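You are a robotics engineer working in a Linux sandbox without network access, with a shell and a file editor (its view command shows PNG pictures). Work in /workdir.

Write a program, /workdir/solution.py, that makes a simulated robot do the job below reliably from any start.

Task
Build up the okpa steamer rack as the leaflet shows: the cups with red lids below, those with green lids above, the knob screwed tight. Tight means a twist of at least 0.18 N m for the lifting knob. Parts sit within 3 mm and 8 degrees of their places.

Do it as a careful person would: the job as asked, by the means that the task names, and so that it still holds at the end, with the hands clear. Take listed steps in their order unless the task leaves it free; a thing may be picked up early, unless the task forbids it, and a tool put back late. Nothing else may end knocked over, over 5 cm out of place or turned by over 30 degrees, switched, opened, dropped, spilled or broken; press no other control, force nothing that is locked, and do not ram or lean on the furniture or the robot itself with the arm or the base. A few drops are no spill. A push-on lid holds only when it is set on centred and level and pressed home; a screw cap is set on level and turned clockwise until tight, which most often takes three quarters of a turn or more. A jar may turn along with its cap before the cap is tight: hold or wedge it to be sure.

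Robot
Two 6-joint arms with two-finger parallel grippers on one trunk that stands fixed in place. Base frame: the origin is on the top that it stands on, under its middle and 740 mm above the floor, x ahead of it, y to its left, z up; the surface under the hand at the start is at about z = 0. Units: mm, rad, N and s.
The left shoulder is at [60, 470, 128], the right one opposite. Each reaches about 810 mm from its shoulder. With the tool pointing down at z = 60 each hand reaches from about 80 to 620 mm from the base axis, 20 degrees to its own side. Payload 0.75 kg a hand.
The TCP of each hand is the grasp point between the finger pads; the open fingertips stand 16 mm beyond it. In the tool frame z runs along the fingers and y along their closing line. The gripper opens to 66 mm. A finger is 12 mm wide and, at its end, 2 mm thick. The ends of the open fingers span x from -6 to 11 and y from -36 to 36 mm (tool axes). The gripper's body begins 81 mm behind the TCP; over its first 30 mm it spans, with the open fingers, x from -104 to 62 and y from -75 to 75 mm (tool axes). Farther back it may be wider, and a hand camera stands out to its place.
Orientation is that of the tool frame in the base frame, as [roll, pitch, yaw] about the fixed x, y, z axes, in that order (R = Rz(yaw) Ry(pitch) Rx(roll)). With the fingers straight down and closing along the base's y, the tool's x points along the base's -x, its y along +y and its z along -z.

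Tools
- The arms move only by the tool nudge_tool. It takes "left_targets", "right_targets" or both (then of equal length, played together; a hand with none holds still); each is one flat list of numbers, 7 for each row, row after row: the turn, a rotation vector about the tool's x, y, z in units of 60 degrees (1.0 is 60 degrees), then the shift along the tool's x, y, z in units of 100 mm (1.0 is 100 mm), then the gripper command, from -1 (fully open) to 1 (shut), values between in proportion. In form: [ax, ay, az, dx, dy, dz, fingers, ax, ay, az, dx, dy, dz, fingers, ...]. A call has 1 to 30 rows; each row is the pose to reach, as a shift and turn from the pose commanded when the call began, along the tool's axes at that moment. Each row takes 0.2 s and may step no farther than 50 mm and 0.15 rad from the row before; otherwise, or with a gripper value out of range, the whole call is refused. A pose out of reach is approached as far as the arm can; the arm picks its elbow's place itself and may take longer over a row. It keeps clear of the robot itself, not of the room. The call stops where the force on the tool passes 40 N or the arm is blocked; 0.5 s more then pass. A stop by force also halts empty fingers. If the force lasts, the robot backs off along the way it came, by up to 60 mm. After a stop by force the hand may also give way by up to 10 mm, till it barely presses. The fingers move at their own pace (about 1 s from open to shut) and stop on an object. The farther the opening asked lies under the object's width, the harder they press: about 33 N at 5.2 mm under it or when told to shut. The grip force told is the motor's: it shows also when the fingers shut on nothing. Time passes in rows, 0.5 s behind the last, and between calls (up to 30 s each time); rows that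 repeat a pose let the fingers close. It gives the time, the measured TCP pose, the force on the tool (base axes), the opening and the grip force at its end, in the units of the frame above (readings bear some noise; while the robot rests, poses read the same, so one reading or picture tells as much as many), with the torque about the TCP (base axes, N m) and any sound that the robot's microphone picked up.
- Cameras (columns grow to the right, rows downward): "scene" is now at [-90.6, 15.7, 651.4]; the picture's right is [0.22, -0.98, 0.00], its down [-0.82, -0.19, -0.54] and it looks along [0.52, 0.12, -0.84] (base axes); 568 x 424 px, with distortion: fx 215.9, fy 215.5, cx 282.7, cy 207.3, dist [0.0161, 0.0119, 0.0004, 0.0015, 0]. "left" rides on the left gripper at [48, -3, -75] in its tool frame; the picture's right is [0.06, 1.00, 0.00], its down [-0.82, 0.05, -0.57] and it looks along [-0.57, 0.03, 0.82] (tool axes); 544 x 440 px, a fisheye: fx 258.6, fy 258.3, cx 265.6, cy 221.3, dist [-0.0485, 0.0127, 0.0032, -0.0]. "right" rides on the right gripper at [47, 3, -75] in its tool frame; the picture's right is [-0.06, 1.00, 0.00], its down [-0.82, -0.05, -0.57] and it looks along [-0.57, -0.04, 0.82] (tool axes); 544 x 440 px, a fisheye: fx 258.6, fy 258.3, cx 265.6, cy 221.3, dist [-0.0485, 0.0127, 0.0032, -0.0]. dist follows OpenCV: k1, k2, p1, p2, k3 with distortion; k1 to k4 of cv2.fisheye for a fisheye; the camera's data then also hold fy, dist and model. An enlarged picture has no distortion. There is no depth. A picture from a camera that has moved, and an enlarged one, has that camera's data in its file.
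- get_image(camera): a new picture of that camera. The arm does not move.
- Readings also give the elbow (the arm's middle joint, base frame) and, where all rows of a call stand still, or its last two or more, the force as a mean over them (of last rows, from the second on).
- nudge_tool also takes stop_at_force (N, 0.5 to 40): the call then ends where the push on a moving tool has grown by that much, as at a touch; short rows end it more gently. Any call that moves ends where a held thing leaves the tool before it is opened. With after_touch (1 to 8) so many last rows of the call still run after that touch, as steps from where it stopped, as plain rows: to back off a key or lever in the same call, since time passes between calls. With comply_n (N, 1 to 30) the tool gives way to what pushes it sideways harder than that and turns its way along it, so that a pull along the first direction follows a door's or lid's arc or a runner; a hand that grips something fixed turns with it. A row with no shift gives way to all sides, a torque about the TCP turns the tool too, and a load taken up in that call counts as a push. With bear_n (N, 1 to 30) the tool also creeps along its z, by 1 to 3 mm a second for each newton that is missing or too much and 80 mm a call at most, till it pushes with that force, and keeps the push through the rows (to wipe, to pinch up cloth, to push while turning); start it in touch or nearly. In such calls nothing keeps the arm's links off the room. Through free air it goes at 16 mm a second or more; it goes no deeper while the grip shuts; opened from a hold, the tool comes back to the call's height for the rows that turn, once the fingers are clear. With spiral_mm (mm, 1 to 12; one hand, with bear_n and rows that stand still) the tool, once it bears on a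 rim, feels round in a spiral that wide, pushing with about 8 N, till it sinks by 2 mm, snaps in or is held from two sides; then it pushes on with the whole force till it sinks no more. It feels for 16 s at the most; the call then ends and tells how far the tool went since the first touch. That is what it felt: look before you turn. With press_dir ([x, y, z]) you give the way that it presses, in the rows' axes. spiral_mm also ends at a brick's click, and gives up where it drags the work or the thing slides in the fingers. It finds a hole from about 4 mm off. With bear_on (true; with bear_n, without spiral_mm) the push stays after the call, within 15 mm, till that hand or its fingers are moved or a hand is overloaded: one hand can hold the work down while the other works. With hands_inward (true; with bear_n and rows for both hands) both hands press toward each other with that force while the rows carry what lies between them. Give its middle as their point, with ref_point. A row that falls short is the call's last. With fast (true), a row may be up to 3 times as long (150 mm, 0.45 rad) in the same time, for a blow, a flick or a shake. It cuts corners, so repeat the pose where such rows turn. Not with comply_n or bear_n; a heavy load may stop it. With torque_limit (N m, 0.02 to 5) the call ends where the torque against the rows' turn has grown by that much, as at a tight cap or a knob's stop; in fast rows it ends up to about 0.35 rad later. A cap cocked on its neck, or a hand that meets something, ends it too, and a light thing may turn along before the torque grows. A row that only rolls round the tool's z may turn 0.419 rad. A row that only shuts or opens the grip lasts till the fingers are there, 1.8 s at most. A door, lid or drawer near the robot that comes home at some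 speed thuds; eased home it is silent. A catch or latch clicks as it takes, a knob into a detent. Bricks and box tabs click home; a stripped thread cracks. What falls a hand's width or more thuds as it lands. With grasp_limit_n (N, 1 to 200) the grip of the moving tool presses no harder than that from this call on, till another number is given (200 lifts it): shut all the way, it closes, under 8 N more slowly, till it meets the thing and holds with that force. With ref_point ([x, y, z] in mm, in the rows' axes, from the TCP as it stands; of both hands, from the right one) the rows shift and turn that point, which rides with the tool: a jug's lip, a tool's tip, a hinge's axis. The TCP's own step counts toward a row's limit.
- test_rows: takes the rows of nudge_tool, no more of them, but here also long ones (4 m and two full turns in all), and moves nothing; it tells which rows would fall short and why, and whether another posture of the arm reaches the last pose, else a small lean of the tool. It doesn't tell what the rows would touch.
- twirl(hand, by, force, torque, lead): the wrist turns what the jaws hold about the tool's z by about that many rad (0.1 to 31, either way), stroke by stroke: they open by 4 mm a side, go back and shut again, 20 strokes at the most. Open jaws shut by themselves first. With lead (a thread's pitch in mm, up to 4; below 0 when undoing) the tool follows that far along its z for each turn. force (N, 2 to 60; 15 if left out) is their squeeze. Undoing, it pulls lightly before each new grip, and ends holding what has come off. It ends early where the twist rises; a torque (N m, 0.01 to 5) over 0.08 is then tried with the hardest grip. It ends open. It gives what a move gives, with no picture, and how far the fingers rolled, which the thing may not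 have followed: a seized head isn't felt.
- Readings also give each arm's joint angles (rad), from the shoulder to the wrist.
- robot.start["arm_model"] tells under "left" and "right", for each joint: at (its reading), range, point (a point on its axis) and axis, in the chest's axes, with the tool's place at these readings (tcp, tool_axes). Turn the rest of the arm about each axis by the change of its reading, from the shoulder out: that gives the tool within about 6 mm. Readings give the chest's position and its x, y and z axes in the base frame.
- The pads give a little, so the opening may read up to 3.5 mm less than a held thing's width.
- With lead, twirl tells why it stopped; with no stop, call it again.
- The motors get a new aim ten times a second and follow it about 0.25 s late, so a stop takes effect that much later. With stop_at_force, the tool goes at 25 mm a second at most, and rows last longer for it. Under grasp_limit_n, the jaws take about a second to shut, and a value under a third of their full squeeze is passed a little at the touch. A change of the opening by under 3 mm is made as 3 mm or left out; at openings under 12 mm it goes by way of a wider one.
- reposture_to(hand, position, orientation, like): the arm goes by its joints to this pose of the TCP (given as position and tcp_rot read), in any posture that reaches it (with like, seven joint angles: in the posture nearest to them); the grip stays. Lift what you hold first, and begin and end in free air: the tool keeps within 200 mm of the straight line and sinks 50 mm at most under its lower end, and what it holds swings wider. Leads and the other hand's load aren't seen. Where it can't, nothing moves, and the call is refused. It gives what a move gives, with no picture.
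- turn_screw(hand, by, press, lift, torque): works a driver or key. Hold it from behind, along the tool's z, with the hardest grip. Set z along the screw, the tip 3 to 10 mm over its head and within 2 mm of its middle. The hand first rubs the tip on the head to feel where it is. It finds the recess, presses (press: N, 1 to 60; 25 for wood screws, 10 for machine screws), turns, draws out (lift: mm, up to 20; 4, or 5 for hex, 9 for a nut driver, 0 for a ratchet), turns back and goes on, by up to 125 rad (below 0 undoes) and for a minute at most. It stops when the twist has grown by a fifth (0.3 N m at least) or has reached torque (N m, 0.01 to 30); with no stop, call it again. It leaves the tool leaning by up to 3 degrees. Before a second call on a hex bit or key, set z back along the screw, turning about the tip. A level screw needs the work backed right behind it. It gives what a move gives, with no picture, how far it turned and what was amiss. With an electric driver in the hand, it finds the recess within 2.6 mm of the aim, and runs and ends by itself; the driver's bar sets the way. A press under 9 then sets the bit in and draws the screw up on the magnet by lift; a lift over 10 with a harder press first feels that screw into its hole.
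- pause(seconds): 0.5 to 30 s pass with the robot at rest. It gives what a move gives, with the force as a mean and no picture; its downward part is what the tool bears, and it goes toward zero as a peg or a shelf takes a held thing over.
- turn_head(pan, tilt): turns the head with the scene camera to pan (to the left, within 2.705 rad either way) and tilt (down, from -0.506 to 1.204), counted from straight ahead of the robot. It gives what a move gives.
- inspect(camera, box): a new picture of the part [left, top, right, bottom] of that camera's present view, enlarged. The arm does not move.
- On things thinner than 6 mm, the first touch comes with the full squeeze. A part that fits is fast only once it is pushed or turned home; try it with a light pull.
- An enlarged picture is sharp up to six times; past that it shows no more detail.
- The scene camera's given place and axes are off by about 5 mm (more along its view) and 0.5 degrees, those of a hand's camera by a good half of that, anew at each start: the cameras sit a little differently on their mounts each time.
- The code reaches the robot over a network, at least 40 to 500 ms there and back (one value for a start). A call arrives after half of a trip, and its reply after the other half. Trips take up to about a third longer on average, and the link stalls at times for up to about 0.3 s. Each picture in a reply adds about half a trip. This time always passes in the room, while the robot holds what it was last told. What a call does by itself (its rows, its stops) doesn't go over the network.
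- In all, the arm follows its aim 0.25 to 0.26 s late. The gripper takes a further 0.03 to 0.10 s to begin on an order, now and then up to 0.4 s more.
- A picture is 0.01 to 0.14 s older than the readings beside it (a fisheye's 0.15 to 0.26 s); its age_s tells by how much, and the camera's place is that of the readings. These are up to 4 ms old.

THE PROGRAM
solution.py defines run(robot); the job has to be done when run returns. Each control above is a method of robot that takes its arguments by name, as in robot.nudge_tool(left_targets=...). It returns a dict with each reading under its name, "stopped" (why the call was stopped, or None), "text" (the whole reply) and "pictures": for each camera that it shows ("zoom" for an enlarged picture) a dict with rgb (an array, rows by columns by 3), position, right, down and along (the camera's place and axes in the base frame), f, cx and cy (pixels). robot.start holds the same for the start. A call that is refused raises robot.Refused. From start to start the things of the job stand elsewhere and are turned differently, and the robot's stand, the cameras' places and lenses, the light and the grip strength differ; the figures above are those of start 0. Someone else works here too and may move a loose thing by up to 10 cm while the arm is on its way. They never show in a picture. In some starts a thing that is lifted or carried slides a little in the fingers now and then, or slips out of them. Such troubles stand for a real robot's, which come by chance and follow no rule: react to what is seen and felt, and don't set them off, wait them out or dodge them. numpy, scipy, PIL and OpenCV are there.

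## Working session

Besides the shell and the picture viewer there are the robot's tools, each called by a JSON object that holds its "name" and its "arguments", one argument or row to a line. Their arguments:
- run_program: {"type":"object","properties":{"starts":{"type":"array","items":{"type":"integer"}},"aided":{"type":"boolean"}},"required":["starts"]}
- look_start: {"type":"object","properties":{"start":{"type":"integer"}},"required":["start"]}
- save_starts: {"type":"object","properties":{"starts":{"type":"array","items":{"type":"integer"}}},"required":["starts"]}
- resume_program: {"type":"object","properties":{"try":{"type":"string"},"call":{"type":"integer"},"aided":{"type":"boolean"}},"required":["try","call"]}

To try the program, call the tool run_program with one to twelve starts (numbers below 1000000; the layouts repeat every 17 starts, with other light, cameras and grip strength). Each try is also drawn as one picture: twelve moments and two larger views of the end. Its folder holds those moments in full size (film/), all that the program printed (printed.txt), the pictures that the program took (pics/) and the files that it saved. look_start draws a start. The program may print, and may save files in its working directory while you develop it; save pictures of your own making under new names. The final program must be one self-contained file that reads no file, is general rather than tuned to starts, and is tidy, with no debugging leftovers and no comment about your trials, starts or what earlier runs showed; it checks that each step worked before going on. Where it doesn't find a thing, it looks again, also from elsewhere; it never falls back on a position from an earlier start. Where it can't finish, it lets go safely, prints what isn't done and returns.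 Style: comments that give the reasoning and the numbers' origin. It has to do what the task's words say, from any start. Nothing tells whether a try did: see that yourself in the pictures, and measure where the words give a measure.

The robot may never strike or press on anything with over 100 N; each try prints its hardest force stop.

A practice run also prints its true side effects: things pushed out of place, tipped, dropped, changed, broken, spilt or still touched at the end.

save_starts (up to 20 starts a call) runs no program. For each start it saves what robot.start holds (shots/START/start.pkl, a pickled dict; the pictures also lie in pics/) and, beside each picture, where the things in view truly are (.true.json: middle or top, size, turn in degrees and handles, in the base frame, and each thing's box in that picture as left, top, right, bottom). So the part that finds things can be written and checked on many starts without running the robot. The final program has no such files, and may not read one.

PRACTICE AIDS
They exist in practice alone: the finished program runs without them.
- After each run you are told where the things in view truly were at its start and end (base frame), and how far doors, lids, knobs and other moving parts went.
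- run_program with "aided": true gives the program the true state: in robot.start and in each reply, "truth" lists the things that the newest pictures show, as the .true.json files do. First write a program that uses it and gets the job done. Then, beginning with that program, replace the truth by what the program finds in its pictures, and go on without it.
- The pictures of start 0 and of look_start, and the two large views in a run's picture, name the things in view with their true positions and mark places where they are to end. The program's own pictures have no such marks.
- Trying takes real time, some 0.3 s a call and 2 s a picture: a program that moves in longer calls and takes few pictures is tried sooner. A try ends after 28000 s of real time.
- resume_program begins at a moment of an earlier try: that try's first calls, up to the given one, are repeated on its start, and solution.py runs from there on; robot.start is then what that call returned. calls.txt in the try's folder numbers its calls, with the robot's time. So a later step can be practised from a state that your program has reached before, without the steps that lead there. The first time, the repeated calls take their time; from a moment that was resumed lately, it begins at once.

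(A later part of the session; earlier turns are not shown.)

View /workdir/runs/036_start122/film.png

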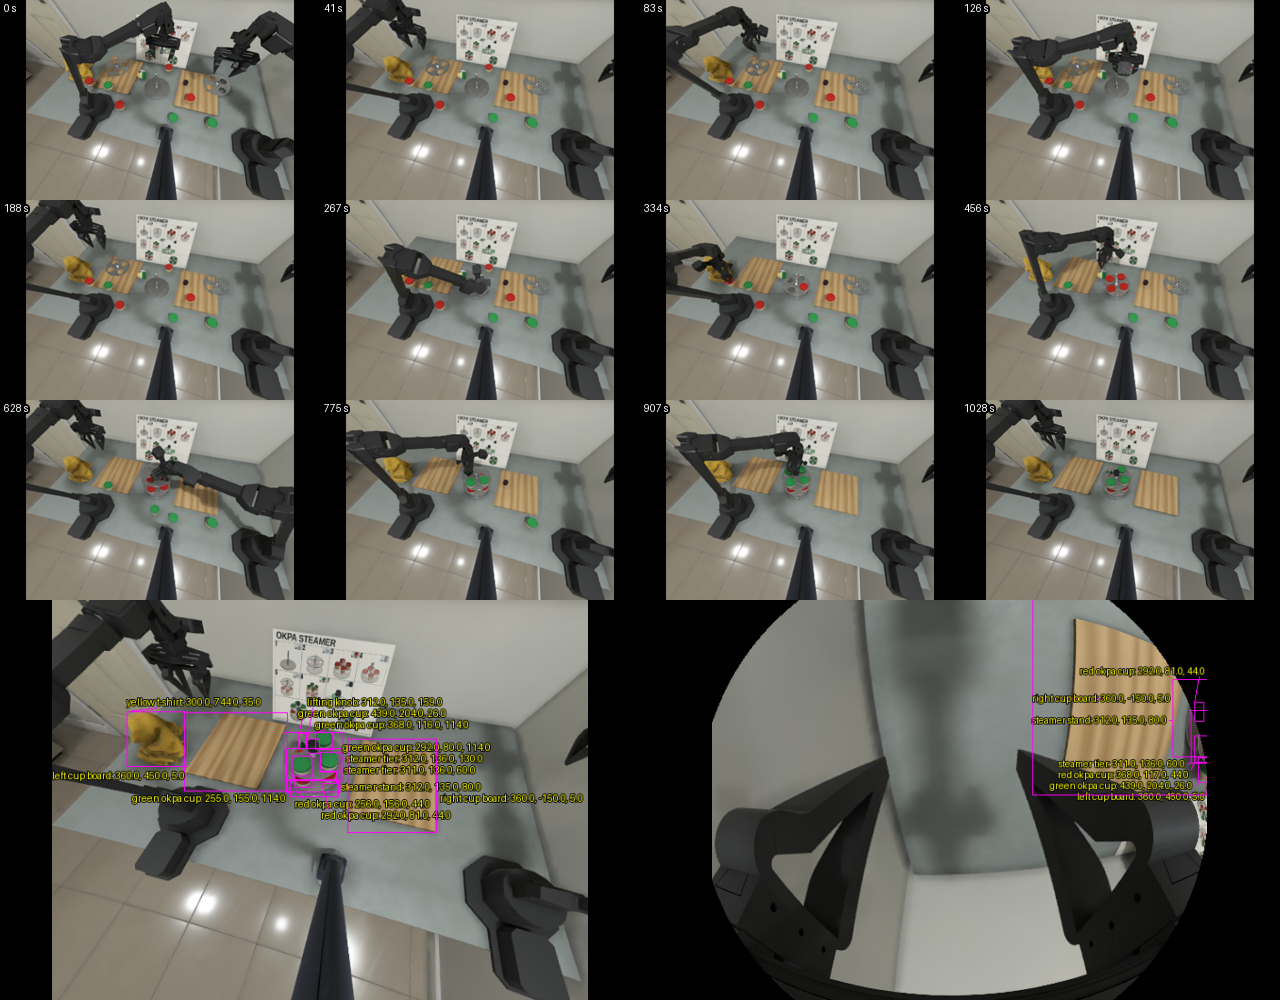

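```bash
cd /workdir && wc -l src/*.py solution.py && ls runs/036_start122 | head -100 && tail -40 runs/036_start122/say.txt
```

```text
    94 src/a_geometry.py
   207 src/b_shapes.py
   342 src/c_vision.py
   279 src/d_arm.py
   316 src/e_room.py
   243 src/f_plan.py
   323 src/g_job.py
  1804 solution.py
  3608 total
calls.txt
cp_000o.pkl
cp_105.pkl
cp_156.pkl
cp_186.pkl
cp_218.pkl
cp_245.pkl
cp_275.pkl
cp_302.pkl
cp_341.pkl
cp_395.pkl
cp_431.pkl
cp_464.pkl
cp_493.pkl
cp_522.pkl
cp_555.pkl
film
film.png
log.pkl
look_109.jpg
look_112.jpg
look_117.jpg
look_121.jpg
look_125.jpg
look_132.jpg
look_139.jpg
look_156.jpg
look_164.jpg
look_167.jpg
look_172.jpg
look_176.jpg
look_179.jpg
look_182.jpg
look_186.jpg
look_196.jpg
look_199.jpg
look_204.jpg
look_208.jpg
look_211.jpg
look_214.jpg
look_218.jpg
look_223.jpg
look_226.jpg
look_231.jpg
look_235.jpg
look_238.jpg
look_241.jpg
look_245.jpg
look_249.jpg
look_252.jpg
look_257.jpg
look_261.jpg
look_264.jpg
look_267.jpg
look_271.jpg
look_275.jpg
look_279.jpg
look_282.jpg
look_292.jpg
look_297.jpg
look_302.jpg
look_307.jpg
look_310.jpg
look_315.jpg
look_319.jpg
look_323.jpg
look_326.jpg
look_331.jpg
look_341.jpg
look_347.jpg
look_350.jpg
look_355.jpg
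look_359.jpg
look_363.jpg
look_370.jpg
look_376.jpg
look_395.jpg
look_409.jpg
look_412.jpg
look_417.jpg
look_421.jpg
look_424.jpg
look_427.jpg
look_431.jpg
look_442.jpg
look_445.jpg
look_450.jpg
look_454.jpg
look_457.jpg
look_460.jpg
look_464.jpg
look_471.jpg
look_474.jpg
look_479.jpg
look_483.jpg
look_486.jpg
look_489.jpg
look_493.jpg
look_500.jpg
look_503.jpg
[494] TAKE green cup right cost 7.7 at [[ 133.4 -235.5    0.4] | tilt -0.55,-0.12 hd -167.5] lean 55 t 653 real 1530 cpu 158
[500] look r drift [-0.1  1.2  1. ] [ 0.1 -0.   0. ] | green cup 0.99 by [-0.5 -0.2  0.4] [-0.2  0.2 -0. ]
[503] look r drift [0.3 1.  1.7] [-0.3 -0.4 -0. ] | green cup 0.93 by [-0.2  0.2 -0. ] [0.3 0.3 0. ]
[508] look r drift [-0.1  0.9  1.9] [-0.  -0.5  0. ] | load 1.00 by [-2.  -0.2 -1.3] [-0.1  0.9  0.2]
[508] width 54.8
[512] look r drift [-0.4 -0.5 -0.2] [-0.2 -0.2 -0. ] | stand 0.91 by [-0.2  0.   0.1] [-0.   0.1  0.1] hd 25.4 askew -0.4 true  | load 0.96 by [2.3 1.1 0.5] [-0.1 -0.   0.2]
[515] look r drift [-0.6 -0.5  0.2] [-0.1 -0.3 -0.1] | stand 0.90 by [ 0.   0.  -0.2] [0. 0. 0.] hd 25.4 askew -0.5 true  | load 0.94 by [-0.2  0.2 -0.4] [ 0.3  0.  -0.2]
[518] look r drift [ 0.8 -0.4 -0.9] [-0.2 -0.2 -0.2] | stand 0.93 by [-0.1  0.1 -0.2] [0.1 0.1 0.1] hd 25.5 askew -0.6 true  | load 0.91 by [ 1.  -1.2  0.2] [ 0.2 -0.1  0. ]
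[522] look r drift [-0.1 -0.8 -0.7] [-0.2 -0.2  0. ] | stand 0.94 by [-0.  -0.1 -0.1] [-0.  -0.  -0.2] hd 25.3 askew -0.4 true  | green cup 0.91 by [-0.5  0.9  0.3] [ 0.1 -0.4 -0. ]
[522] ACCEPT? green cup 0.91 [[-0.  -0.9  0.3] | tilt 0.43,-0.02 hd -60.0]
[522] TAKE knob right cost 5.6 at [[397.7 -55.9   4.3] | tilt -0.08,-0.03 hd -161.6] lean 45 t 829 real 1632 cpu 166
[526] look r drift [ 0.5 -2.3 -0.8] [-0.1 -0.   0. ] | knob 0.91 by [-1.5 -0.1  1.9] [-0. -0. -0.]
[529] look r drift [ 1.6 -2.1 -1.7] [-0. -0.  0.] | knob 0.93 by [-0.2  0.2  0.2] [-0.1  0.  -0. ]
[534] look r drift [ 0.  0. -0.] [-0. -0.  0.] | load 0.97 by [-0.9  0.3 -0.6] [-0.3  0.1  0.3]
[534] width 33.5
[538] look r drift [ 0.1 -0.9 -1. ] [-0.2 -0.  -0.1] | stand 0.93 by [ 0.  0. -0.] [ 0.  0. -0.] hd 25.1 askew -0.0 true  | load 1.00 by [ 1.2 -0.5  0.2] [ 0.1  0.3 -0. ]
[540] dip 7 -> 8.6 [[ -0.4   0.6 169.5] | tilt -0.74,-0.68 hd -134.8] [0.5, 0.8, 3.1]
[542] look r drift [ 0.2 -0.7 -1.7] [-0.3 -0.  -0.1] | stand 0.93 by [-0.  0.  0.] [ 0.  0. -0.] hd 25.1 askew -0.0 true  | load 0.99 by [ 0.5 -0.1  0.4] [0.1 0.2 0. ]
[545] trim 3 [ 0.5 -0.8] [ 0.1  0.1 -0.1] -> [0.3 0.4] [ 0.2 -0.3  0.5]
[547] look r drift [ 0.2 -1.  -0.4] [-0.1 -0.1 -0.1] | stand 0.92 by [ 0.  -0.   0.1] [-0. -0. -0.] hd 25.1 askew -0.0 true  | load 0.97 by [-0.8 -0.1 -0.9] [ 0.1 -0.1  0.1]
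[548] dip 8 -> 8.0 [[ -1.7  -1.2 158.5] | tilt 0.56,0.01 hd -135.7] [0.7, -2.0, 4.3]
[549] trim 1 [0.9 1.7] [ 0.2 -0.5  0.7] -> [-0.1 -0.5] [ 0.2  0.4 -0. ]
[550] dip 8 -> 4.6 [[  0.7  -0.1 152.5] | tilt 0.11,0.66 hd -135.2] [-3.1, -5.5, 7.2]
[555] look r drift [-0.4 -0.9 -0.1] [-0.1 -0.1 -0. ] | stand 0.94 by [ 0.4  0.4 -0.1] [-0. -0.  0.] hd 25.1 askew 0.1 true  | knob 0.98 by [ 0.5  0.3 -0.6] [-0.  -0.   0.2]
[555] ACCEPT? knob 0.98 [[ 0.1 -0.2 -0.5] | tilt -0.00,-0.02 hd -134.9]
[561] look l drift [ 1.2 -0.1 -0.1] [ 0.1  0.2 -0. ] | stand 0.93 by [ 0. -0.  0.] [-0.  0. -0.] hd 25.1 askew 0.0 true  | knob 0.94 [[  0.2  -0.5 150.1] | tilt -0.01,0.02 hd -134.9]
[564] look l drift [ 0.4 -0.7 -0.7] [ 0.2  0.3 -0.1] | stand 0.94 by [ 0.  0. -0.] [-0.  0.  0.] hd 25.1 askew 0.0 true  | knob 0.96 [[  0.3  -0.5 149.9] | tilt -0.00,0.02 hd -134.9]
[569] roll 4.6 went 4.58 {'torque_limit': 0.12} False [[313.6 140.7 168.1] | tilt -0.06,-0.03 hd 1.3] 34.8 [-4.1, 2.7, -0.4] []
[573] roll 4.6 went 4.59 {'torque_limit': 0.12} False [[314.2 140.5 167.2] | tilt 0.03,0.04 hd 1.0] 33.5 [-2.9, 3.5, 1.4] []
[577] roll 4.6 went 4.58 {'torque_limit': 0.12} False [[315.1 140.1 166.8] | tilt 0.14,-0.09 hd 1.4] 34.3 [-1.0, -0.9, -0.2] []
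[581] roll 4.6 went 4.59 {'torque_limit': 0.12} False [[314.2 140.6 165.7] | tilt -0.11,0.22 hd 0.9] 35.1 [-0.7, -0.5, -0.2] []
[585] roll 4.6 went 4.59 {'torque_limit': 0.12} False [[314.2 140.6 165.7] | tilt -0.11,0.22 hd 1.2] 34.3 [-3.7, 3.5, 0.2] []
[589] roll 4.6 went 4.59 {'torque_limit': 0.12} False [[314.6 140.  165.7] | tilt 0.03,0.04 hd 1.0] 33.5 [-1.6, -1.0, 0.1] []
[593] roll 4.6 went 4.58 {'torque_limit': 0.12} False [[315.  140.2 164.9] | tilt -0.04,0.13 hd 1.5] 34.6 [-0.4, -3.2, 0.0] []
[597] roll 4.6 went 4.58 {'torque_limit': 0.12} False [[314.8 140.4 164.3] | tilt 0.02,0.25 hd 1.4] 35.1 [-2.0, 2.8, 0.4] []
[601] roll 4.6 went 1.34 {'torque_limit': 0.12} True [[313.7 139.7 164.9] | tilt -0.33,0.05 hd -172.8] 34.3 [-0.5, 1.0, 0.0] []
[603] look l drift [ 1.1  0.  -0.8] [-0.1  0.1  0.1] | stand 0.91 by [ 1.  -0.7 -0. ] [0.1 0.  0. ] hd 25.1 askew 0.1 true  | knob 0.98 [[  0.2  -0.1 143.8] | tilt -0.01,0.01 hd -134.8]
[606] roll 0.7 went 0.32 {'torque_limit': 0.35} True [[313.4 140.  164.9] | tilt -0.40,0.14 hd 169.2] 33.8 [-0.1, 1.3, -0.2] []
[612] PRINT The rack is built and its knob is tight.
[612] PRINT real 2218 cpu 179
```

```bash
cd /workdir && cat src/g_job.py
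```

```text
# --------------------------------------------------------------------- job

# Postures for Arm.posture. Parked, a hand hides none of the table from the scene camera.
# The lookouts pass over all the parts, and move every joint well, so that its zero can be told from the others'.
PARK = (0, 270, 260, 0, 0)
LOOKOUTS = [(10, 300, 230, 0, 0), (5, 380, 190, 10, 80), (30, 330, 220, -10, -90), (55, 420, 240, 15, -100),
            (60, 450, 230, 35, 0), (62, 440, 235, 0, 110), (80, 280, 210, -5, 50), (20, 350, 190, 30, 0),
            (45, 480, 240, 20, 0)]
PITCH = 1.0     # of the stud's thread
STROKE = 4.6    # leaves the wrist, which turns 6.1 in all, room for the last twist
SNUG = .12      # the twist that shows the knob to be down; it runs down its thread with less than 0.1
TWIST = .35     # well over the 0.18 asked, as friction blurs the reading; and under the 0.5 that the rack stands unheld


def parked(arm, q):
    return abs(q - arm.posture(*PARK)).max() < .1


class Job:
    def __init__(self, robot):
        self.robot, self.room = robot, Room(robot)
        self.tight = False

    def travel(self, arm, q):
        """Takes an arm through the air to q, with the other one parked. A tight way goes by its own parking place."""
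        if not parked(arm, q):
            for other in self.room.arms:
                if other is not arm:
                    self.park(other)
            if len(arm.sightings) >= 5 and self.room.levelled:
                self.room.check_rack()
        arm.rise()
        spare, way = way_to(self.room, arm, q)
        if spare < 0 and not parked(arm, q):
            self.park(arm)
            spare, way = way_to(self.room, arm, q)
        if spare < -10:
            raise Trouble(f'there is no free way for the {arm.name} arm')
        arm.hover = None
        arm.follow(way, rest=3)
        arm.hover = arm.tool(q)

    def park(self, arm):
        if not parked(arm, arm.q):
            self.travel(arm, arm.posture(*PARK))

    def tour(self, arm, wanted):
        """Looks round with a hand's camera, till the arm is calibrated and no wanted part is missing."""
        room = self.room
        for lookout in LOOKOUTS:
            calibrated = len(arm.sightings) >= 7
            if calibrated and not set(wanted) & set(room.missing()):
                break
            if way_to(room, arm, arm.posture(*lookout))[0] < 0:
                continue
            self.travel(arm, arm.posture(*lookout))
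            view = room.hand_view(arm)
            if not calibrated:
                covariance = locate(view, wide(room.things))
                if covariance is None:
                    continue
                arm.learn(view.pose, covariance)
            room.search(plan_view([view]), [view])
        if not parked(arm, arm.q):
            self.park(arm)
            room.survey()       # the tour took a while

    def look_over(self):
        """Finds out how things stand: at the start, and after anything went wrong."""
        room = self.room
        for arm in sorted(room.arms, key=lambda arm: -abs(arm.q - arm.posture(*PARK)).max()):
            arm.note(self.robot.pause(seconds=1))       # fingers that lost their part have shut by now
            if arm.load and arm.width < width_in(arm.load, arm.grip) - 6:
                room.things.remove(arm.load)
                arm.load = None
            if not arm.load and arm.opening == 0:
                arm.jaws(min(arm.width + 20, OPEN))
            self.park(arm)
        room.doubtful = []
        room.survey()
        for arm in room.arms:
            if not room.rack:
                self.tour(arm, ['stand'])
        if not room.rack:
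            room.settle_for('stand')
        if not room.levelled:
            room.set_level()
        for arm in room.arms:
            if not any(arm.load for arm in room.arms):
                self.tour(arm, [room.next_kind()] if len(room.rack) > 1 else PARTS)
            if len(arm.sightings) < 5:
                raise Trouble(f'the {arm.name} hand has not seen enough to be calibrated')

    def take(self, move):
        room, arm, thing, hold = self.room, move.arm, move.thing, HOLDS[move.thing.kind]
        thing.pose = thing.origin = move.start
        arm.opening = hold.opening
        self.travel(arm, arm.joints(backed(thing.pose @ move.grip, rise_for(room, thing.pose))))
        for height, doubt in ((32, 3), (0, .7)):
            drift = room.look(arm, thing, doubt)
            if thing.support < room.enough():
                room.things.remove(thing)
                room.gone.append(thing.middle)
                arm.rise()
                view = room.hand_view(arm)      # it may have gone where the rack hides it from the scene camera
                room.search(plan_view([view]), [view])
                raise Trouble(f'the {thing.kind} is no longer where it was')
            goal = backed(drift @ thing.pose @ move.grip, height)
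            arm.follow(arm.line(goal, 12))
        arm.trim(goal, 1.5)
        arm.jaws(0, hold.force)
        if abs(arm.width - width_in(thing, move.grip)) > 4:
            raise Trouble(f'the fingers closed to {arm.width:.0f} mm on the {thing.kind}')
        arm.load, arm.grip = thing, move.grip
        arm.rise()
        room.look(arm, thing, 2)

    def sight(self, arm):
        """Measures the load against the rack; returns the pose of what is to hold it."""
        room = self.room
        room.look(arm, arm.load, rack=True)
        if not room.rack_shows() or arm.load.support < room.enough() - .15:     # the fingers shade it
            raise Trouble(f'the rack or the {arm.load.kind} over it is not where it was')
        return room.carrier().pose

    def thread(self, arm, seat, narrows, through):
        """Gets the load over the stud, by dips. It must be truest at the height narrows, and get below through."""
        def height():
            return (inv(self.room.rack[0].pose) @ arm.load.pose)[2, 3]

        entry = lifted(seat, narrows - seat[2, 3])
        entered = arm.joints(self.sight(arm) @ entry @ arm.grip)
        arm.follow(arm.arc(arm.dipped(entered, narrows - STUD_TOP - 21), stride=5))     # 21 mm over the stud
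        arm.dip(7)      # this takes up the shoulder's play, which shakes the other joints loose
        for _ in range(3):
            if arm.trim(self.sight(arm) @ entry @ arm.grip, .8):
                break
        # Where it catches, it is slid about under the dip's light push: 8 mm press with some 12 N.
        for x, y, turn in ((0, 0, 0), (0, 0, 0), (1.5, 0, 3), (-1.5, 0, -3), (0, 1.5, 3), (0, -1.5, -3)):
            aim = pose((x, y, 0), (0, 0, turn * DEG)) @ entry @ arm.grip
            while height() > through:
                arm.trim(self.room.rack[0].pose @ aim, .8)
                if arm.dip(8) < 2.5:
                    break
            if height() <= through:
                return
            self.sight(arm)
        raise Trouble(f'the {arm.load.kind} does not go onto the rod')

    def lower(self, arm, goal):
        """Lowers the load till it rests."""
        for _ in range(3):
            arm.follow(arm.line(lifted(goal, -2) @ arm.grip, 6))
            if (arm.load.pose - goal)[2, 3] < 1.5:
                break

    def square_up(self, arm):
        """A tier has 3 degrees of play either way, which is 3 mm at its cups. The cup in the fingers turns it true."""
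        for _ in range(3):
            tier = self.sight(arm)
            askew = wrap(heading(inv(self.room.rack[0].pose) @ tier), np.pi / 2)
            if abs(askew) < .7 * DEG:
                break
            arm.trim(pose(askew * np.cross((arm.load.pose - tier)[:3, 3], Z)) @ arm.tool(), .5)

    def let_go(self, arm, goal):
        thing, arm.load = arm.load, None
        thing.pose = goal
        arm.jaws(HOLDS[thing.kind].opening)
        arm.rise()

    def put_in(self, arm, goal):
        """Puts the load into its place in the rack."""
        room, thing, carrier = self.room, arm.load, self.room.carrier()
        seat = inv(carrier.pose) @ goal
        self.travel(arm, arm.joints(lifted(goal, rise_for(room, goal)) @ arm.grip))
        if thing.kind == 'knob':
            self.thread(arm, seat, STUD_TOP, THREAD_TOP + 4)
        elif on_rod(room, goal):
            self.thread(arm, seat, ROD_TOP, SQUARE_TOP - 3)
        else:
            arm.follow(arm.line(self.sight(arm) @ lifted(seat, CUP_SHOULDER + 12) @ arm.grip, 12))
            arm.trim(self.sight(arm) @ lifted(seat, CUP_SHOULDER + 12) @ arm.grip, 2)
        if carrier.kind == 'tier':
            # A cup is not pressed down, or the opening fingers would land on the tier and drag it round.
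            self.lower(arm, carrier.pose @ lifted(seat, 3))
            self.square_up(arm)
        else:
            self.lower(arm, carrier.pose @ seat)
        self.let_go(arm, carrier.pose @ seat)
        room.look(arm, thing, 1, rack=True)
        if not room.accept(thing):
            raise Trouble(f'the {thing.kind} does not sit in its place')

    def put_down(self, arm, goals=()):
        """Sets the load down outside the rack: at one of the goals, or else wherever it can."""
        room, thing = self.room, arm.load
        goal = plan_put(room, arm, goals)
        if goal is None:
            goal = plan_put(room, arm, [thing.origin, *rests(room, thing, any_way=True)])
        if goal is None:
            raise Trouble(f'there is no place to set the {thing.kind} down')
        self.travel(arm, arm.joints(backed(goal @ arm.grip, rise_for(room, goal))))
        room.look(arm, thing)
        self.lower(arm, goal)
        self.let_go(arm, goal)
        room.look(arm, thing, 2)
        if thing.support < room.enough():
            raise Trouble(f'the {thing.kind} did not stay where it was set down')

    def add_part(self):
        """Moves one part: into the rack if it can."""
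        room = self.room
        arm, goals = next((arm for arm in room.arms if arm.load), None), room.places()
        if arm is None:
            if not room.loose_parts(room.next_kind()):
                room.settle_for(room.next_kind())
            move = plan_next(room, room.setbacks)
            self.take(move)
            arm, goals = move.arm, move.goals
        elif room.setbacks % 2 == 0:        # a second failure with this grip: the part is better taken anew
            return self.put_down(arm)
        goal = plan_put(room, arm, room.places()) if arm.load.kind == room.next_kind() else None
        if goal is None:
            self.put_down(arm, goals)
        else:
            self.put_in(arm, goal)

    def straddle(self, arm):
        """Sets the open fingers round the knob, along its axis. They lean only as far as the reach demands."""
        room = self.room

        def tool(height, lean):
            at = place(room.rack[-1].pose, (ROD_TOP + 24 + height - room.rack[-1].seat[2, 3]) * Z)[0]
            x, y, _ = at - arm.foot[:3, 3]
            return pose(at, np.arctan2(y, x) * Z) @ about(Y, -lean * DEG) @ DOWN

        leans = [lean for lean in range(0, 12, 2) if stretch(arm, arm.joints(tool(0, lean))) < REACH]
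        if not leans:
            raise Trouble('the knob is too far off to be turned')
        arm.opening = HOLDS['knob'].opening
        self.travel(arm, arm.joints(tool(45, leans[0] + 10)))
        for height in (18, 0):
            drift = room.look(arm, rack=True)
            if not room.rack_shows():
                raise Trouble('the rack is not where it was')
            goal = drift @ tool(height, leans[0] + height / 4.5)
            arm.follow(arm.line(goal, 6))
        arm.trim(goal, 1)

    def stroke(self, arm, angle):
        """Grips the knob anew and turns it, clockwise if angle is positive. Tells whether it met resistance."""
        knob = self.room.rack[-1]
        arm.jaws(48)
        arm.roll(-angle / 2 - arm.q[5])
        arm.jaws(0, 15 if angle > 0 else 200)
        before = arm.q[5]
        resists = arm.roll(angle, .2, torque_limit=SNUG if angle > 0 else 2 * TWIST)
        knob.seat[2, 3] = np.clip(knob.seat[2, 3] - PITCH * (arm.q[5] - before) / (2 * np.pi), ROD_TOP, THREAD_TOP)
        return resists

    def knob_is_down(self, arm):
        room, knob = self.room, self.room.rack[-1]
        room.look(arm, rack=True)
        knob.seat[2, 3] = (inv(room.rack[0].pose) @ knob.pose)[2, 3]
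        return room.rack_shows() and knob.seat[2, 3] < ROD_TOP + 1.5

    def tighten(self):
        """Runs the knob down its six turns, sees that it bears on the hub, and only then twists it hard."""
        room = self.room
        arm = min(room.arms, key=lambda arm: norm((room.rack[0].pose - arm.foot)[:2, 3]))
        self.straddle(arm)
        if not any(self.stroke(arm, STROKE) and self.knob_is_down(arm) for _ in range(12)):
            for _ in range(int((THREAD_TOP - room.rack[-1].seat[2, 3]) / PITCH * 2 * np.pi / STROKE) + 1):
                self.stroke(arm, -STROKE)       # it may have started askew; undone, it settles on the stud anew
            raise Trouble('the knob does not run down')
        arm.jaws(0)
        twisted = arm.roll(.7, .03, torque_limit=TWIST - .03 * min(room.setbacks, 4))
        arm.jaws(48)
        arm.roll(-arm.q[5])
        if not twisted:
            raise Trouble('the knob, the rack or the grip gave way before the twist was reached')
        self.tight = True
        self.park(arm)
        room.check_rack()

    def work(self):
        unsure = True
        for _ in range(60):     # 13 steps, and a good allowance for detours and second tries
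            try:
                if unsure:
                    self.look_over()
                    unsure = False
                if self.room.next_kind():
                    self.add_part()
                elif not self.tight:
                    self.tighten()
                else:
                    return
            except (Trouble, self.robot.Refused) as trouble:
                print(f'Looking again: {trouble}.')
                unsure = True
                self.room.setbacks += 1
                if self.room.setbacks > 8:
                    return

    def leave(self):
        """Lets go safely and takes the hands clear."""
        for arm in self.room.arms:
            try:
                if arm.load:
                    self.put_down(arm)
                self.park(arm)
            except (Trouble, self.robot.Refused) as trouble:
                print(f'The {arm.name} hand could not be cleared: {trouble}.')


def run(robot):
    job = Job(robot)
    job.work()
    job.leave()
    left = ORDER[max(len(job.room.rack) - 1, 0):] + ['tightening the knob'] * (not job.tight)
    print('Not done: ' + ', '.join(left) + '.' if left else 'The rack is built and its knob is tight.')
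```

```bash
cd /workdir && cat src/e_room.py
```

```text
# -------------------------------------------------------------------- room

PARTS = {'tier': 2, 'stand': 1, 'red cup': 4, 'green cup': 4, 'knob': 1, 'sleeve': 1}      # the easiest to find first
ORDER = ['tier'] + ['red cup'] * 4 + ['sleeve', 'tier'] + ['green cup'] * 4 + ['knob']      # as on the leaflet
FOUND = .85     # the support that a new find needs: other edges in the room reach 0.8 by chance


def wide(things):
    """The parts whose size in a picture tells how far off they are: all but the knob and the sleeve."""
    return [thing for thing in things if thing.shape.radius > 20]


def loose(thing, spread, rise=None):
    """The freedom of a part that lies about, in mm and degrees. The knob's ribbed outline doesn't tell its lean."""
    return alone(thing, spread, (.5 if thing.kind == 'knob' else spread) * DEG, rise, spread * DEG)


def distant(thing):
    """The freedom of a part that is seen from afar: a small one keeps its height."""
    return loose(thing, 4, None if wide([thing]) else .7)


def gripped(thing, tool, spread):
    """The freedom of a part in the fingers: it slides along the pads and swings between them."""
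    swing, tight = .5 if thing.kind == 'knob' else 1.5 * spread, min(spread, 1)
    return Freedom([thing], tool, [spread, tight, spread, tight * DEG, swing * DEG, tight * DEG])


class Room:
    """Where the parts are, by the cameras. rack lists the stand and what is built on it so far."""

    def __init__(self, robot):
        self.robot = robot
        self.arms = [Arm(robot, name) for name in ('left', 'right')]
        self.scene = robot.start['pictures']['scene']
        self.level = np.eye(4)      # from the scene camera's reported frame to the world
        self.levelled = False
        self.things, self.rack = [], []
        self.doubtful = []          # finds that fit too poorly to be counted
        self.gone = []              # places where a hand did not find its part
        self.plan = None            # the latest plan view
        self.setbacks = 0           # since the rack last grew

    def enough(self):
        """The support that shows a part to be where it is expected; one that has gone leaves under 0.5.

        Shade or glare may keep it low however often it is measured, so less is asked after each setback.
        """
        return max(.7 - .04 * self.setbacks, .54)

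    def fixtures(self):
        return FIXTURES + [piece for arm in self.arms for piece in arm.footing()]

    def missing(self):
        return [kind for kind, count in PARTS.items() if sum(t.kind == kind for t in self.things) < count]

    def next_kind(self):
        return (ORDER + [None])[len(self.rack) - 1]

    def loose_parts(self, kind=None):
        held = [arm.load for arm in self.arms]
        return [thing for thing in self.things if thing not in self.rack + held and kind in (None, thing.kind)]

    def top_plate(self):
        return [thing for thing in self.rack if thing.kind in ('stand', 'tier')][-1]

    def carrier(self):
        """What will hold the next part."""
        return self.top_plate() if 'cup' in self.next_kind() else self.rack[0]

    def places(self):
        """The free places in the rack for the next part."""
        if self.next_kind() == 'knob':
            return [self.rack[0].pose @ pose(THREAD_TOP * Z)]
        if self.next_kind() in ('tier', 'sleeve'):
            height = COLLAR + sum(thing.shape.height for thing in self.rack if thing.kind in ('tier', 'sleeve'))
            return [self.rack[0].pose @ pose(height * Z)]
        holes = [self.top_plate().pose @ pose((x, y, PLATE - CUP_SHOULDER)) for x, y, _ in HOLES]
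        return [hole for hole in holes if all(norm((thing.pose - hole)[:3, 3]) > 20 for thing in self.rack)]

    def accept(self, thing):
        """Counts a part to the rack if it was seen in one of the free places. Tells whether it was."""
        for goal in self.places() if thing.kind == self.next_kind() else ():
            off = inv(goal) @ thing.pose
            # A part that isn't home rests at least 5 mm higher, or leans.
            if thing.support > self.enough() and norm(off[:2, 3]) < 4 and abs(off[2, 3]) < 3 and tilt(off) < 6 * DEG:
                thing.pose = goal @ about(Z, heading(off))      # the parts fit closer than the cameras measure
                thing.carrier = self.carrier()
                thing.seat = inv(thing.carrier.pose) @ thing.pose
                self.rack.append(thing)
                self.setbacks, self.doubtful = 0, []
                return True
        return False

    def free_spots(self):
        """Places on the bare table, the roomiest first. The boards' wood is told from its grey by red minus blue."""
        r, g, b = np.moveaxis(cv2.blur(self.plan.rgb, (5, 5)), -1, 0)
        rows, columns = np.mgrid[:r.shape[0], :r.shape[1]]
        ground = np.dstack([TABLE[1, 0] - GRAIN * rows, TABLE[1, 1] - GRAIN * columns, 0 * rows + 20])
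        bare = (r - b < .1 * (r + g + b)) & (ground[..., 0] > 30) & (abs(ground[..., 1]) < 400)
        for fixture in self.fixtures():
            bare &= fixture.distance(ground) > 0
        for thing in self.things:
            footprint = norm((thing.skin - thing.middle)[:, :2], axis=1).max()
            bare &= norm((ground - thing.middle)[..., :2], axis=-1) > footprint
        for arm in self.arms:       # the hand needs more room by an arm's foot than a part does
            bare &= norm((ground - arm.foot[:3, 3])[..., :2], axis=-1) > 150
        return peaks(self.plan, depth_in(bare), 45, 50)

    def zoom(self, points):
        """An enlarged view of these points from the scene camera; 96 pixels give its sharpest enlargement."""
        uv = View(self.scene, self.level @ camera_pose(self.scene)).pixels(points)
        whole = np.array(self.scene['rgb'].shape[1::-1])
        size = np.clip(np.ptp(uv, axis=0) + 12, (96, 72), whole)
        corner = np.clip((uv.min(0) + uv.max(0) - size) / 2, 0, whole - size)
        box = np.r_[corner, corner + size].astype(int).tolist()
        picture = self.robot.inspect(camera='scene', box=box)['pictures']['zoom']
        blockers = [piece for arm in self.arms for piece in arm.blockers()]
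        return View(picture, self.level @ camera_pose(picture), blockers)

    def hand_view(self, arm):
        picture = self.robot.get_image(camera=arm.name)['pictures'][arm.name]
        return View(picture, arm.eye(arm.q), arm.blockers())

    def together(self, *added):
        """The rack's freedoms: it slides on the table, its top plate turns, its cups have some play, its knob sinks.

        First it is set level and true again, so that the errors of many fits don't add up.
        """
        stand, top = self.rack[0].pose, self.top_plate()
        flat = pose((*stand[:2, 3], 0), heading(stand) * Z)
        for thing in (*self.rack, *added):
            thing.pose = flat @ inv(stand) @ thing.pose
        for thing in self.rack[1:]:
            if thing is top:
                thing.seat = pose(thing.seat[:3, 3], heading(inv(flat) @ thing.pose) * Z)
            thing.pose = thing.carrier.pose @ thing.seat
        return [Freedom([*self.rack, *added], flat, [4, 4, .7, .15 * DEG, .15 * DEG, .4 * DEG]),
                Freedom([*self.rack[self.rack.index(top):], *added], flat, [0, 0, 0, 0, 0, 3 * DEG]),
                *(loose(thing, .5) for thing in self.rack if 'cup' in thing.kind),
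                *(alone(thing, .5, .2 * DEG, rise=2) for thing in self.rack if thing.kind == 'knob')]

    def vacant(self, thing):
        """Whether a find lies where a part could, clear of the fixtures and of the parts already known."""
        return all(other.distance(thing.middle)[0] > .3 * thing.shape.radius for other in self.things) \
            and all(fixture.distance(thing.middle)[0] > -15 for fixture in self.fixtures())

    def search(self, plan, views=(), floor=BOARD / 2):
        """Adds the missing parts that show in a plan view. Each find must hold up in a closer picture, or in views."""
        def best(kind, spots, others=None):
            found = sorted((guess(plan, kind, floor, *spot, others) for spot in spots), key=lambda pair: -pair[0])
            return [thing for score, thing in found if score > .3 and self.vacant(thing)]

        for kind in self.missing():
            rough = best(kind, spots_for(plan, kind, floor))[:PARTS[kind] + 4]
            for thing in best(kind, [(thing.middle, 15, ways_to_lie(kind)) for thing in rough], self.things):
                self.confirm(thing, views)

    def count(self, thing):
        self.things.append(thing)
        if thing.kind == 'stand':
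            self.rack.append(thing)

    def confirm(self, thing, views=()):
        if thing.kind in self.missing() and self.vacant(thing):
            views = [*views, self.zoom(thing.skin)]
            # The edges of the square rod draw a fit astray, unless it starts with the stand turned about right.
            turns = np.arange(0, 90, 10) * DEG if thing.kind == 'stand' else [0]
            tries = [Thing(thing.shape, thing.pose @ about(Z, turn), thing.kind) for turn in turns]
            for probe, span in itertools.product(tries, (12, 4)):
                fit(views, [probe], [distant(probe)], self.things, span)
            thing = max(tries, key=lambda probe: probe.support)
            turn_over(views, thing, self.things)
            if thing.support > FOUND and thing.shown > .4:
                self.count(thing)
            elif thing.support > self.enough() - .1 and thing.shown > .3:
                self.doubtful.append(thing)

    def settle_for(self, kind):
        """For want of a clear find, counts the best doubtful one; the hand will look at it closely before it grips."""
        def promise(thing):
            return thing.support - sum(norm(thing.middle - at) < 20 for at in self.gone) / 10

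        finds = [thing for thing in self.doubtful if thing.kind == kind and self.vacant(thing)]
        if not finds:
            raise Trouble(f'no {kind} is to be seen')
        self.count(max(finds, key=promise))

    def turn_to_fit(self, group, views, period):
        """Turns a group about the axis of its first member to where it fits best."""
        starts = [thing.pose for thing in group]

        def turned(angle):
            for thing, start in zip(group, starts):
                thing.pose = starts[0] @ about(Z, angle) @ inv(starts[0]) @ start
            return sum(view.match(group, {*self.things, *group}) for view in views)

        turned(max(np.arange(0, period, 4 * DEG), key=turned))

    def rack_shows(self):
        """Whether the last fit saw the rack where it is thought to be."""
        shown = sum(thing.shown for thing in self.rack)
        return shown > .15 and sum(thing.support * thing.shown for thing in self.rack) > self.enough() * shown

    def check_rack(self):
        """A glance at the rack before an arm sets out: its rod is the one thing that stands high."""
        fit([self.zoom(np.vstack([thing.skin for thing in self.rack]))], self.rack, self.together(), self.things, 5)
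        if sum(thing.shown for thing in self.rack) > .5 and not self.rack_shows():
            raise Trouble('the rack has been moved')

    def follow_rack(self, plan):
        """Measures the rack. If it was moved, its top plate tells where to, and the rest how it is turned."""
        before = [thing.pose for thing in self.rack]
        for moved_away in (False, True):
            if moved_away:
                top = self.top_plate()
                probe = Thing(top.shape, top.pose)
                for span in (130, 15):
                    align(plan, probe, span)
                shift = probe.pose @ inv(top.pose)
                for thing in self.rack:
                    thing.pose = shift @ thing.pose
            views = [self.zoom(np.vstack([thing.skin for thing in self.rack]))]
            fit(views, self.rack, self.together(), self.things, 12)
            if moved_away or len(self.rack) == 1:
                self.turn_to_fit(self.rack, views, 2 * np.pi)
            fit(views, self.rack, self.together(), self.things, 5)
            if self.rack_shows():
                return
        for thing, at in zip(self.rack, before):
            thing.pose = at
        raise Trouble('the rack does not show as it was built')

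    def seek_in_place(self):
        """Counts the next part to the rack if it sits there after all: it may have slipped home, or shown poorly."""
        kind = self.next_kind()
        for goal in self.places() if kind else ():
            thing = Thing(SHAPES[kind], goal, kind)
            known = [other for other in self.loose_parts(kind) if norm(other.middle - thing.middle) < 25]
            if known or kind in self.missing():
                things, others = [*self.rack, thing], [other for other in self.things if other not in known]
                views = [self.zoom(np.vstack([each.skin for each in things]))]
                for span in (12, 5):        # the rod or the hole leaves it no way to be off but upward
                    fit(views, things, [*self.together(thing), alone(thing, .5, DEG, 3, 3 * DEG)], others, span)
                if (known or thing.support > FOUND) and thing.shown > .3 and self.accept(thing):
                    self.things = others + [thing]
                    return

    def survey(self):
        """With the arms parked: checks the known parts and seeks the missing ones."""
        xs, ys = np.linspace(*TABLE[:, 0], 3), np.linspace(*TABLE[:, 1], 5)
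        tiles = [self.zoom(np.array(list(itertools.product(xs[i:i + 2], ys[j:j + 2], [0]))))
                 for i in range(2) for j in range(4)]
        self.plan = plan_view(tiles)
        if self.levelled:
            self.seek_in_place()
            self.follow_rack(self.plan)
        for thing in self.loose_parts():
            fit(tiles, [thing], [distant(thing)], self.things)
            if thing.support < self.enough() and thing.shown > .3:
                self.things.remove(thing)
        self.search(self.plan)
        if len(self.rack) > 1 and self.next_kind() in self.missing():       # it may have fallen onto the rack
            self.search(self.plan, floor=self.top_plate().pose[2, 3] + PLATE)

    def set_level(self):
        """Levels the world by the parts that stand flat, each on the table or on a board."""
        self.things = wide(self.things)     # the small ones are found anew, at their true height
        flat = [thing for thing in self.things if tilt(thing.pose) < 3 * DEG]
        foot = self.rack[0].pose[:3, 3]

        def change(x):
            return pose((*foot[:2], x[0]), (x[1], x[2], 0)) @ pose(-foot)

        def misfit(x):
            poses = change(x) @ np.array([thing.pose for thing in flat])
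            leans = poses[:, :2, 2] * [[thing.shape.radius] for thing in flat] * 3     # wide parts tell it best
            return np.r_[x[0], wrap(poses[:, 2, 3], BOARD), leans.ravel()]

        self.level = change(least_squares(misfit, np.zeros(3), loss='soft_l1', x_scale=(1, .003, .003)).x)
        for thing in self.things:
            thing.pose = self.level @ thing.pose
        for arm in self.arms:
            arm.sightings = []      # any so far were taken in the old frame
        self.levelled = True
        self.survey()

    def look(self, arm, part=None, doubt=.5, rack=False):
        """Measures a part, the rack or both, in a picture each of the arm's own camera and the scene's.

        The part is expected within doubt (mm and degrees) of where it was.
        Returns the change that takes a pose in the world to the arm's own reckoning of it.
        """
        hand, tool = self.hand_view(arm), arm.tool()
        parts = [part] if part else []
        held = [thing for thing in parts if thing is arm.load]
        things = self.rack * rack + parts
        views = [hand, self.zoom(np.vstack([thing.skin for thing in things]))]
        freedoms = [Freedom([hand, *held], pose(tool[:3, 3]), [2] * 3 + [.4 * DEG] * 3)]
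        freedoms += self.together(*[thing for thing in parts if thing not in held]) if rack else []

        def own(spread):
            return [gripped(thing, tool, spread) if held else loose(thing, spread) for thing in parts]

        fit(views, things, freedoms + own(doubt), self.things, 16)
        guesses = [] if held or rack else [on_floor(hand, part, floor, self.things) for floor in (0, BOARD)]
        if part and refit(views, part, own, self.things, guesses):
            fit(views, things, freedoms + own(1), self.things, 5)
        upturned = part and turn_over(views, part, self.things)
        if held:
            arm.grip = inv(part.pose) @ tool
        if upturned:
            raise Trouble('the knob is the other way up')
        return arm.eye(arm.q) @ inv(hand.pose)
```

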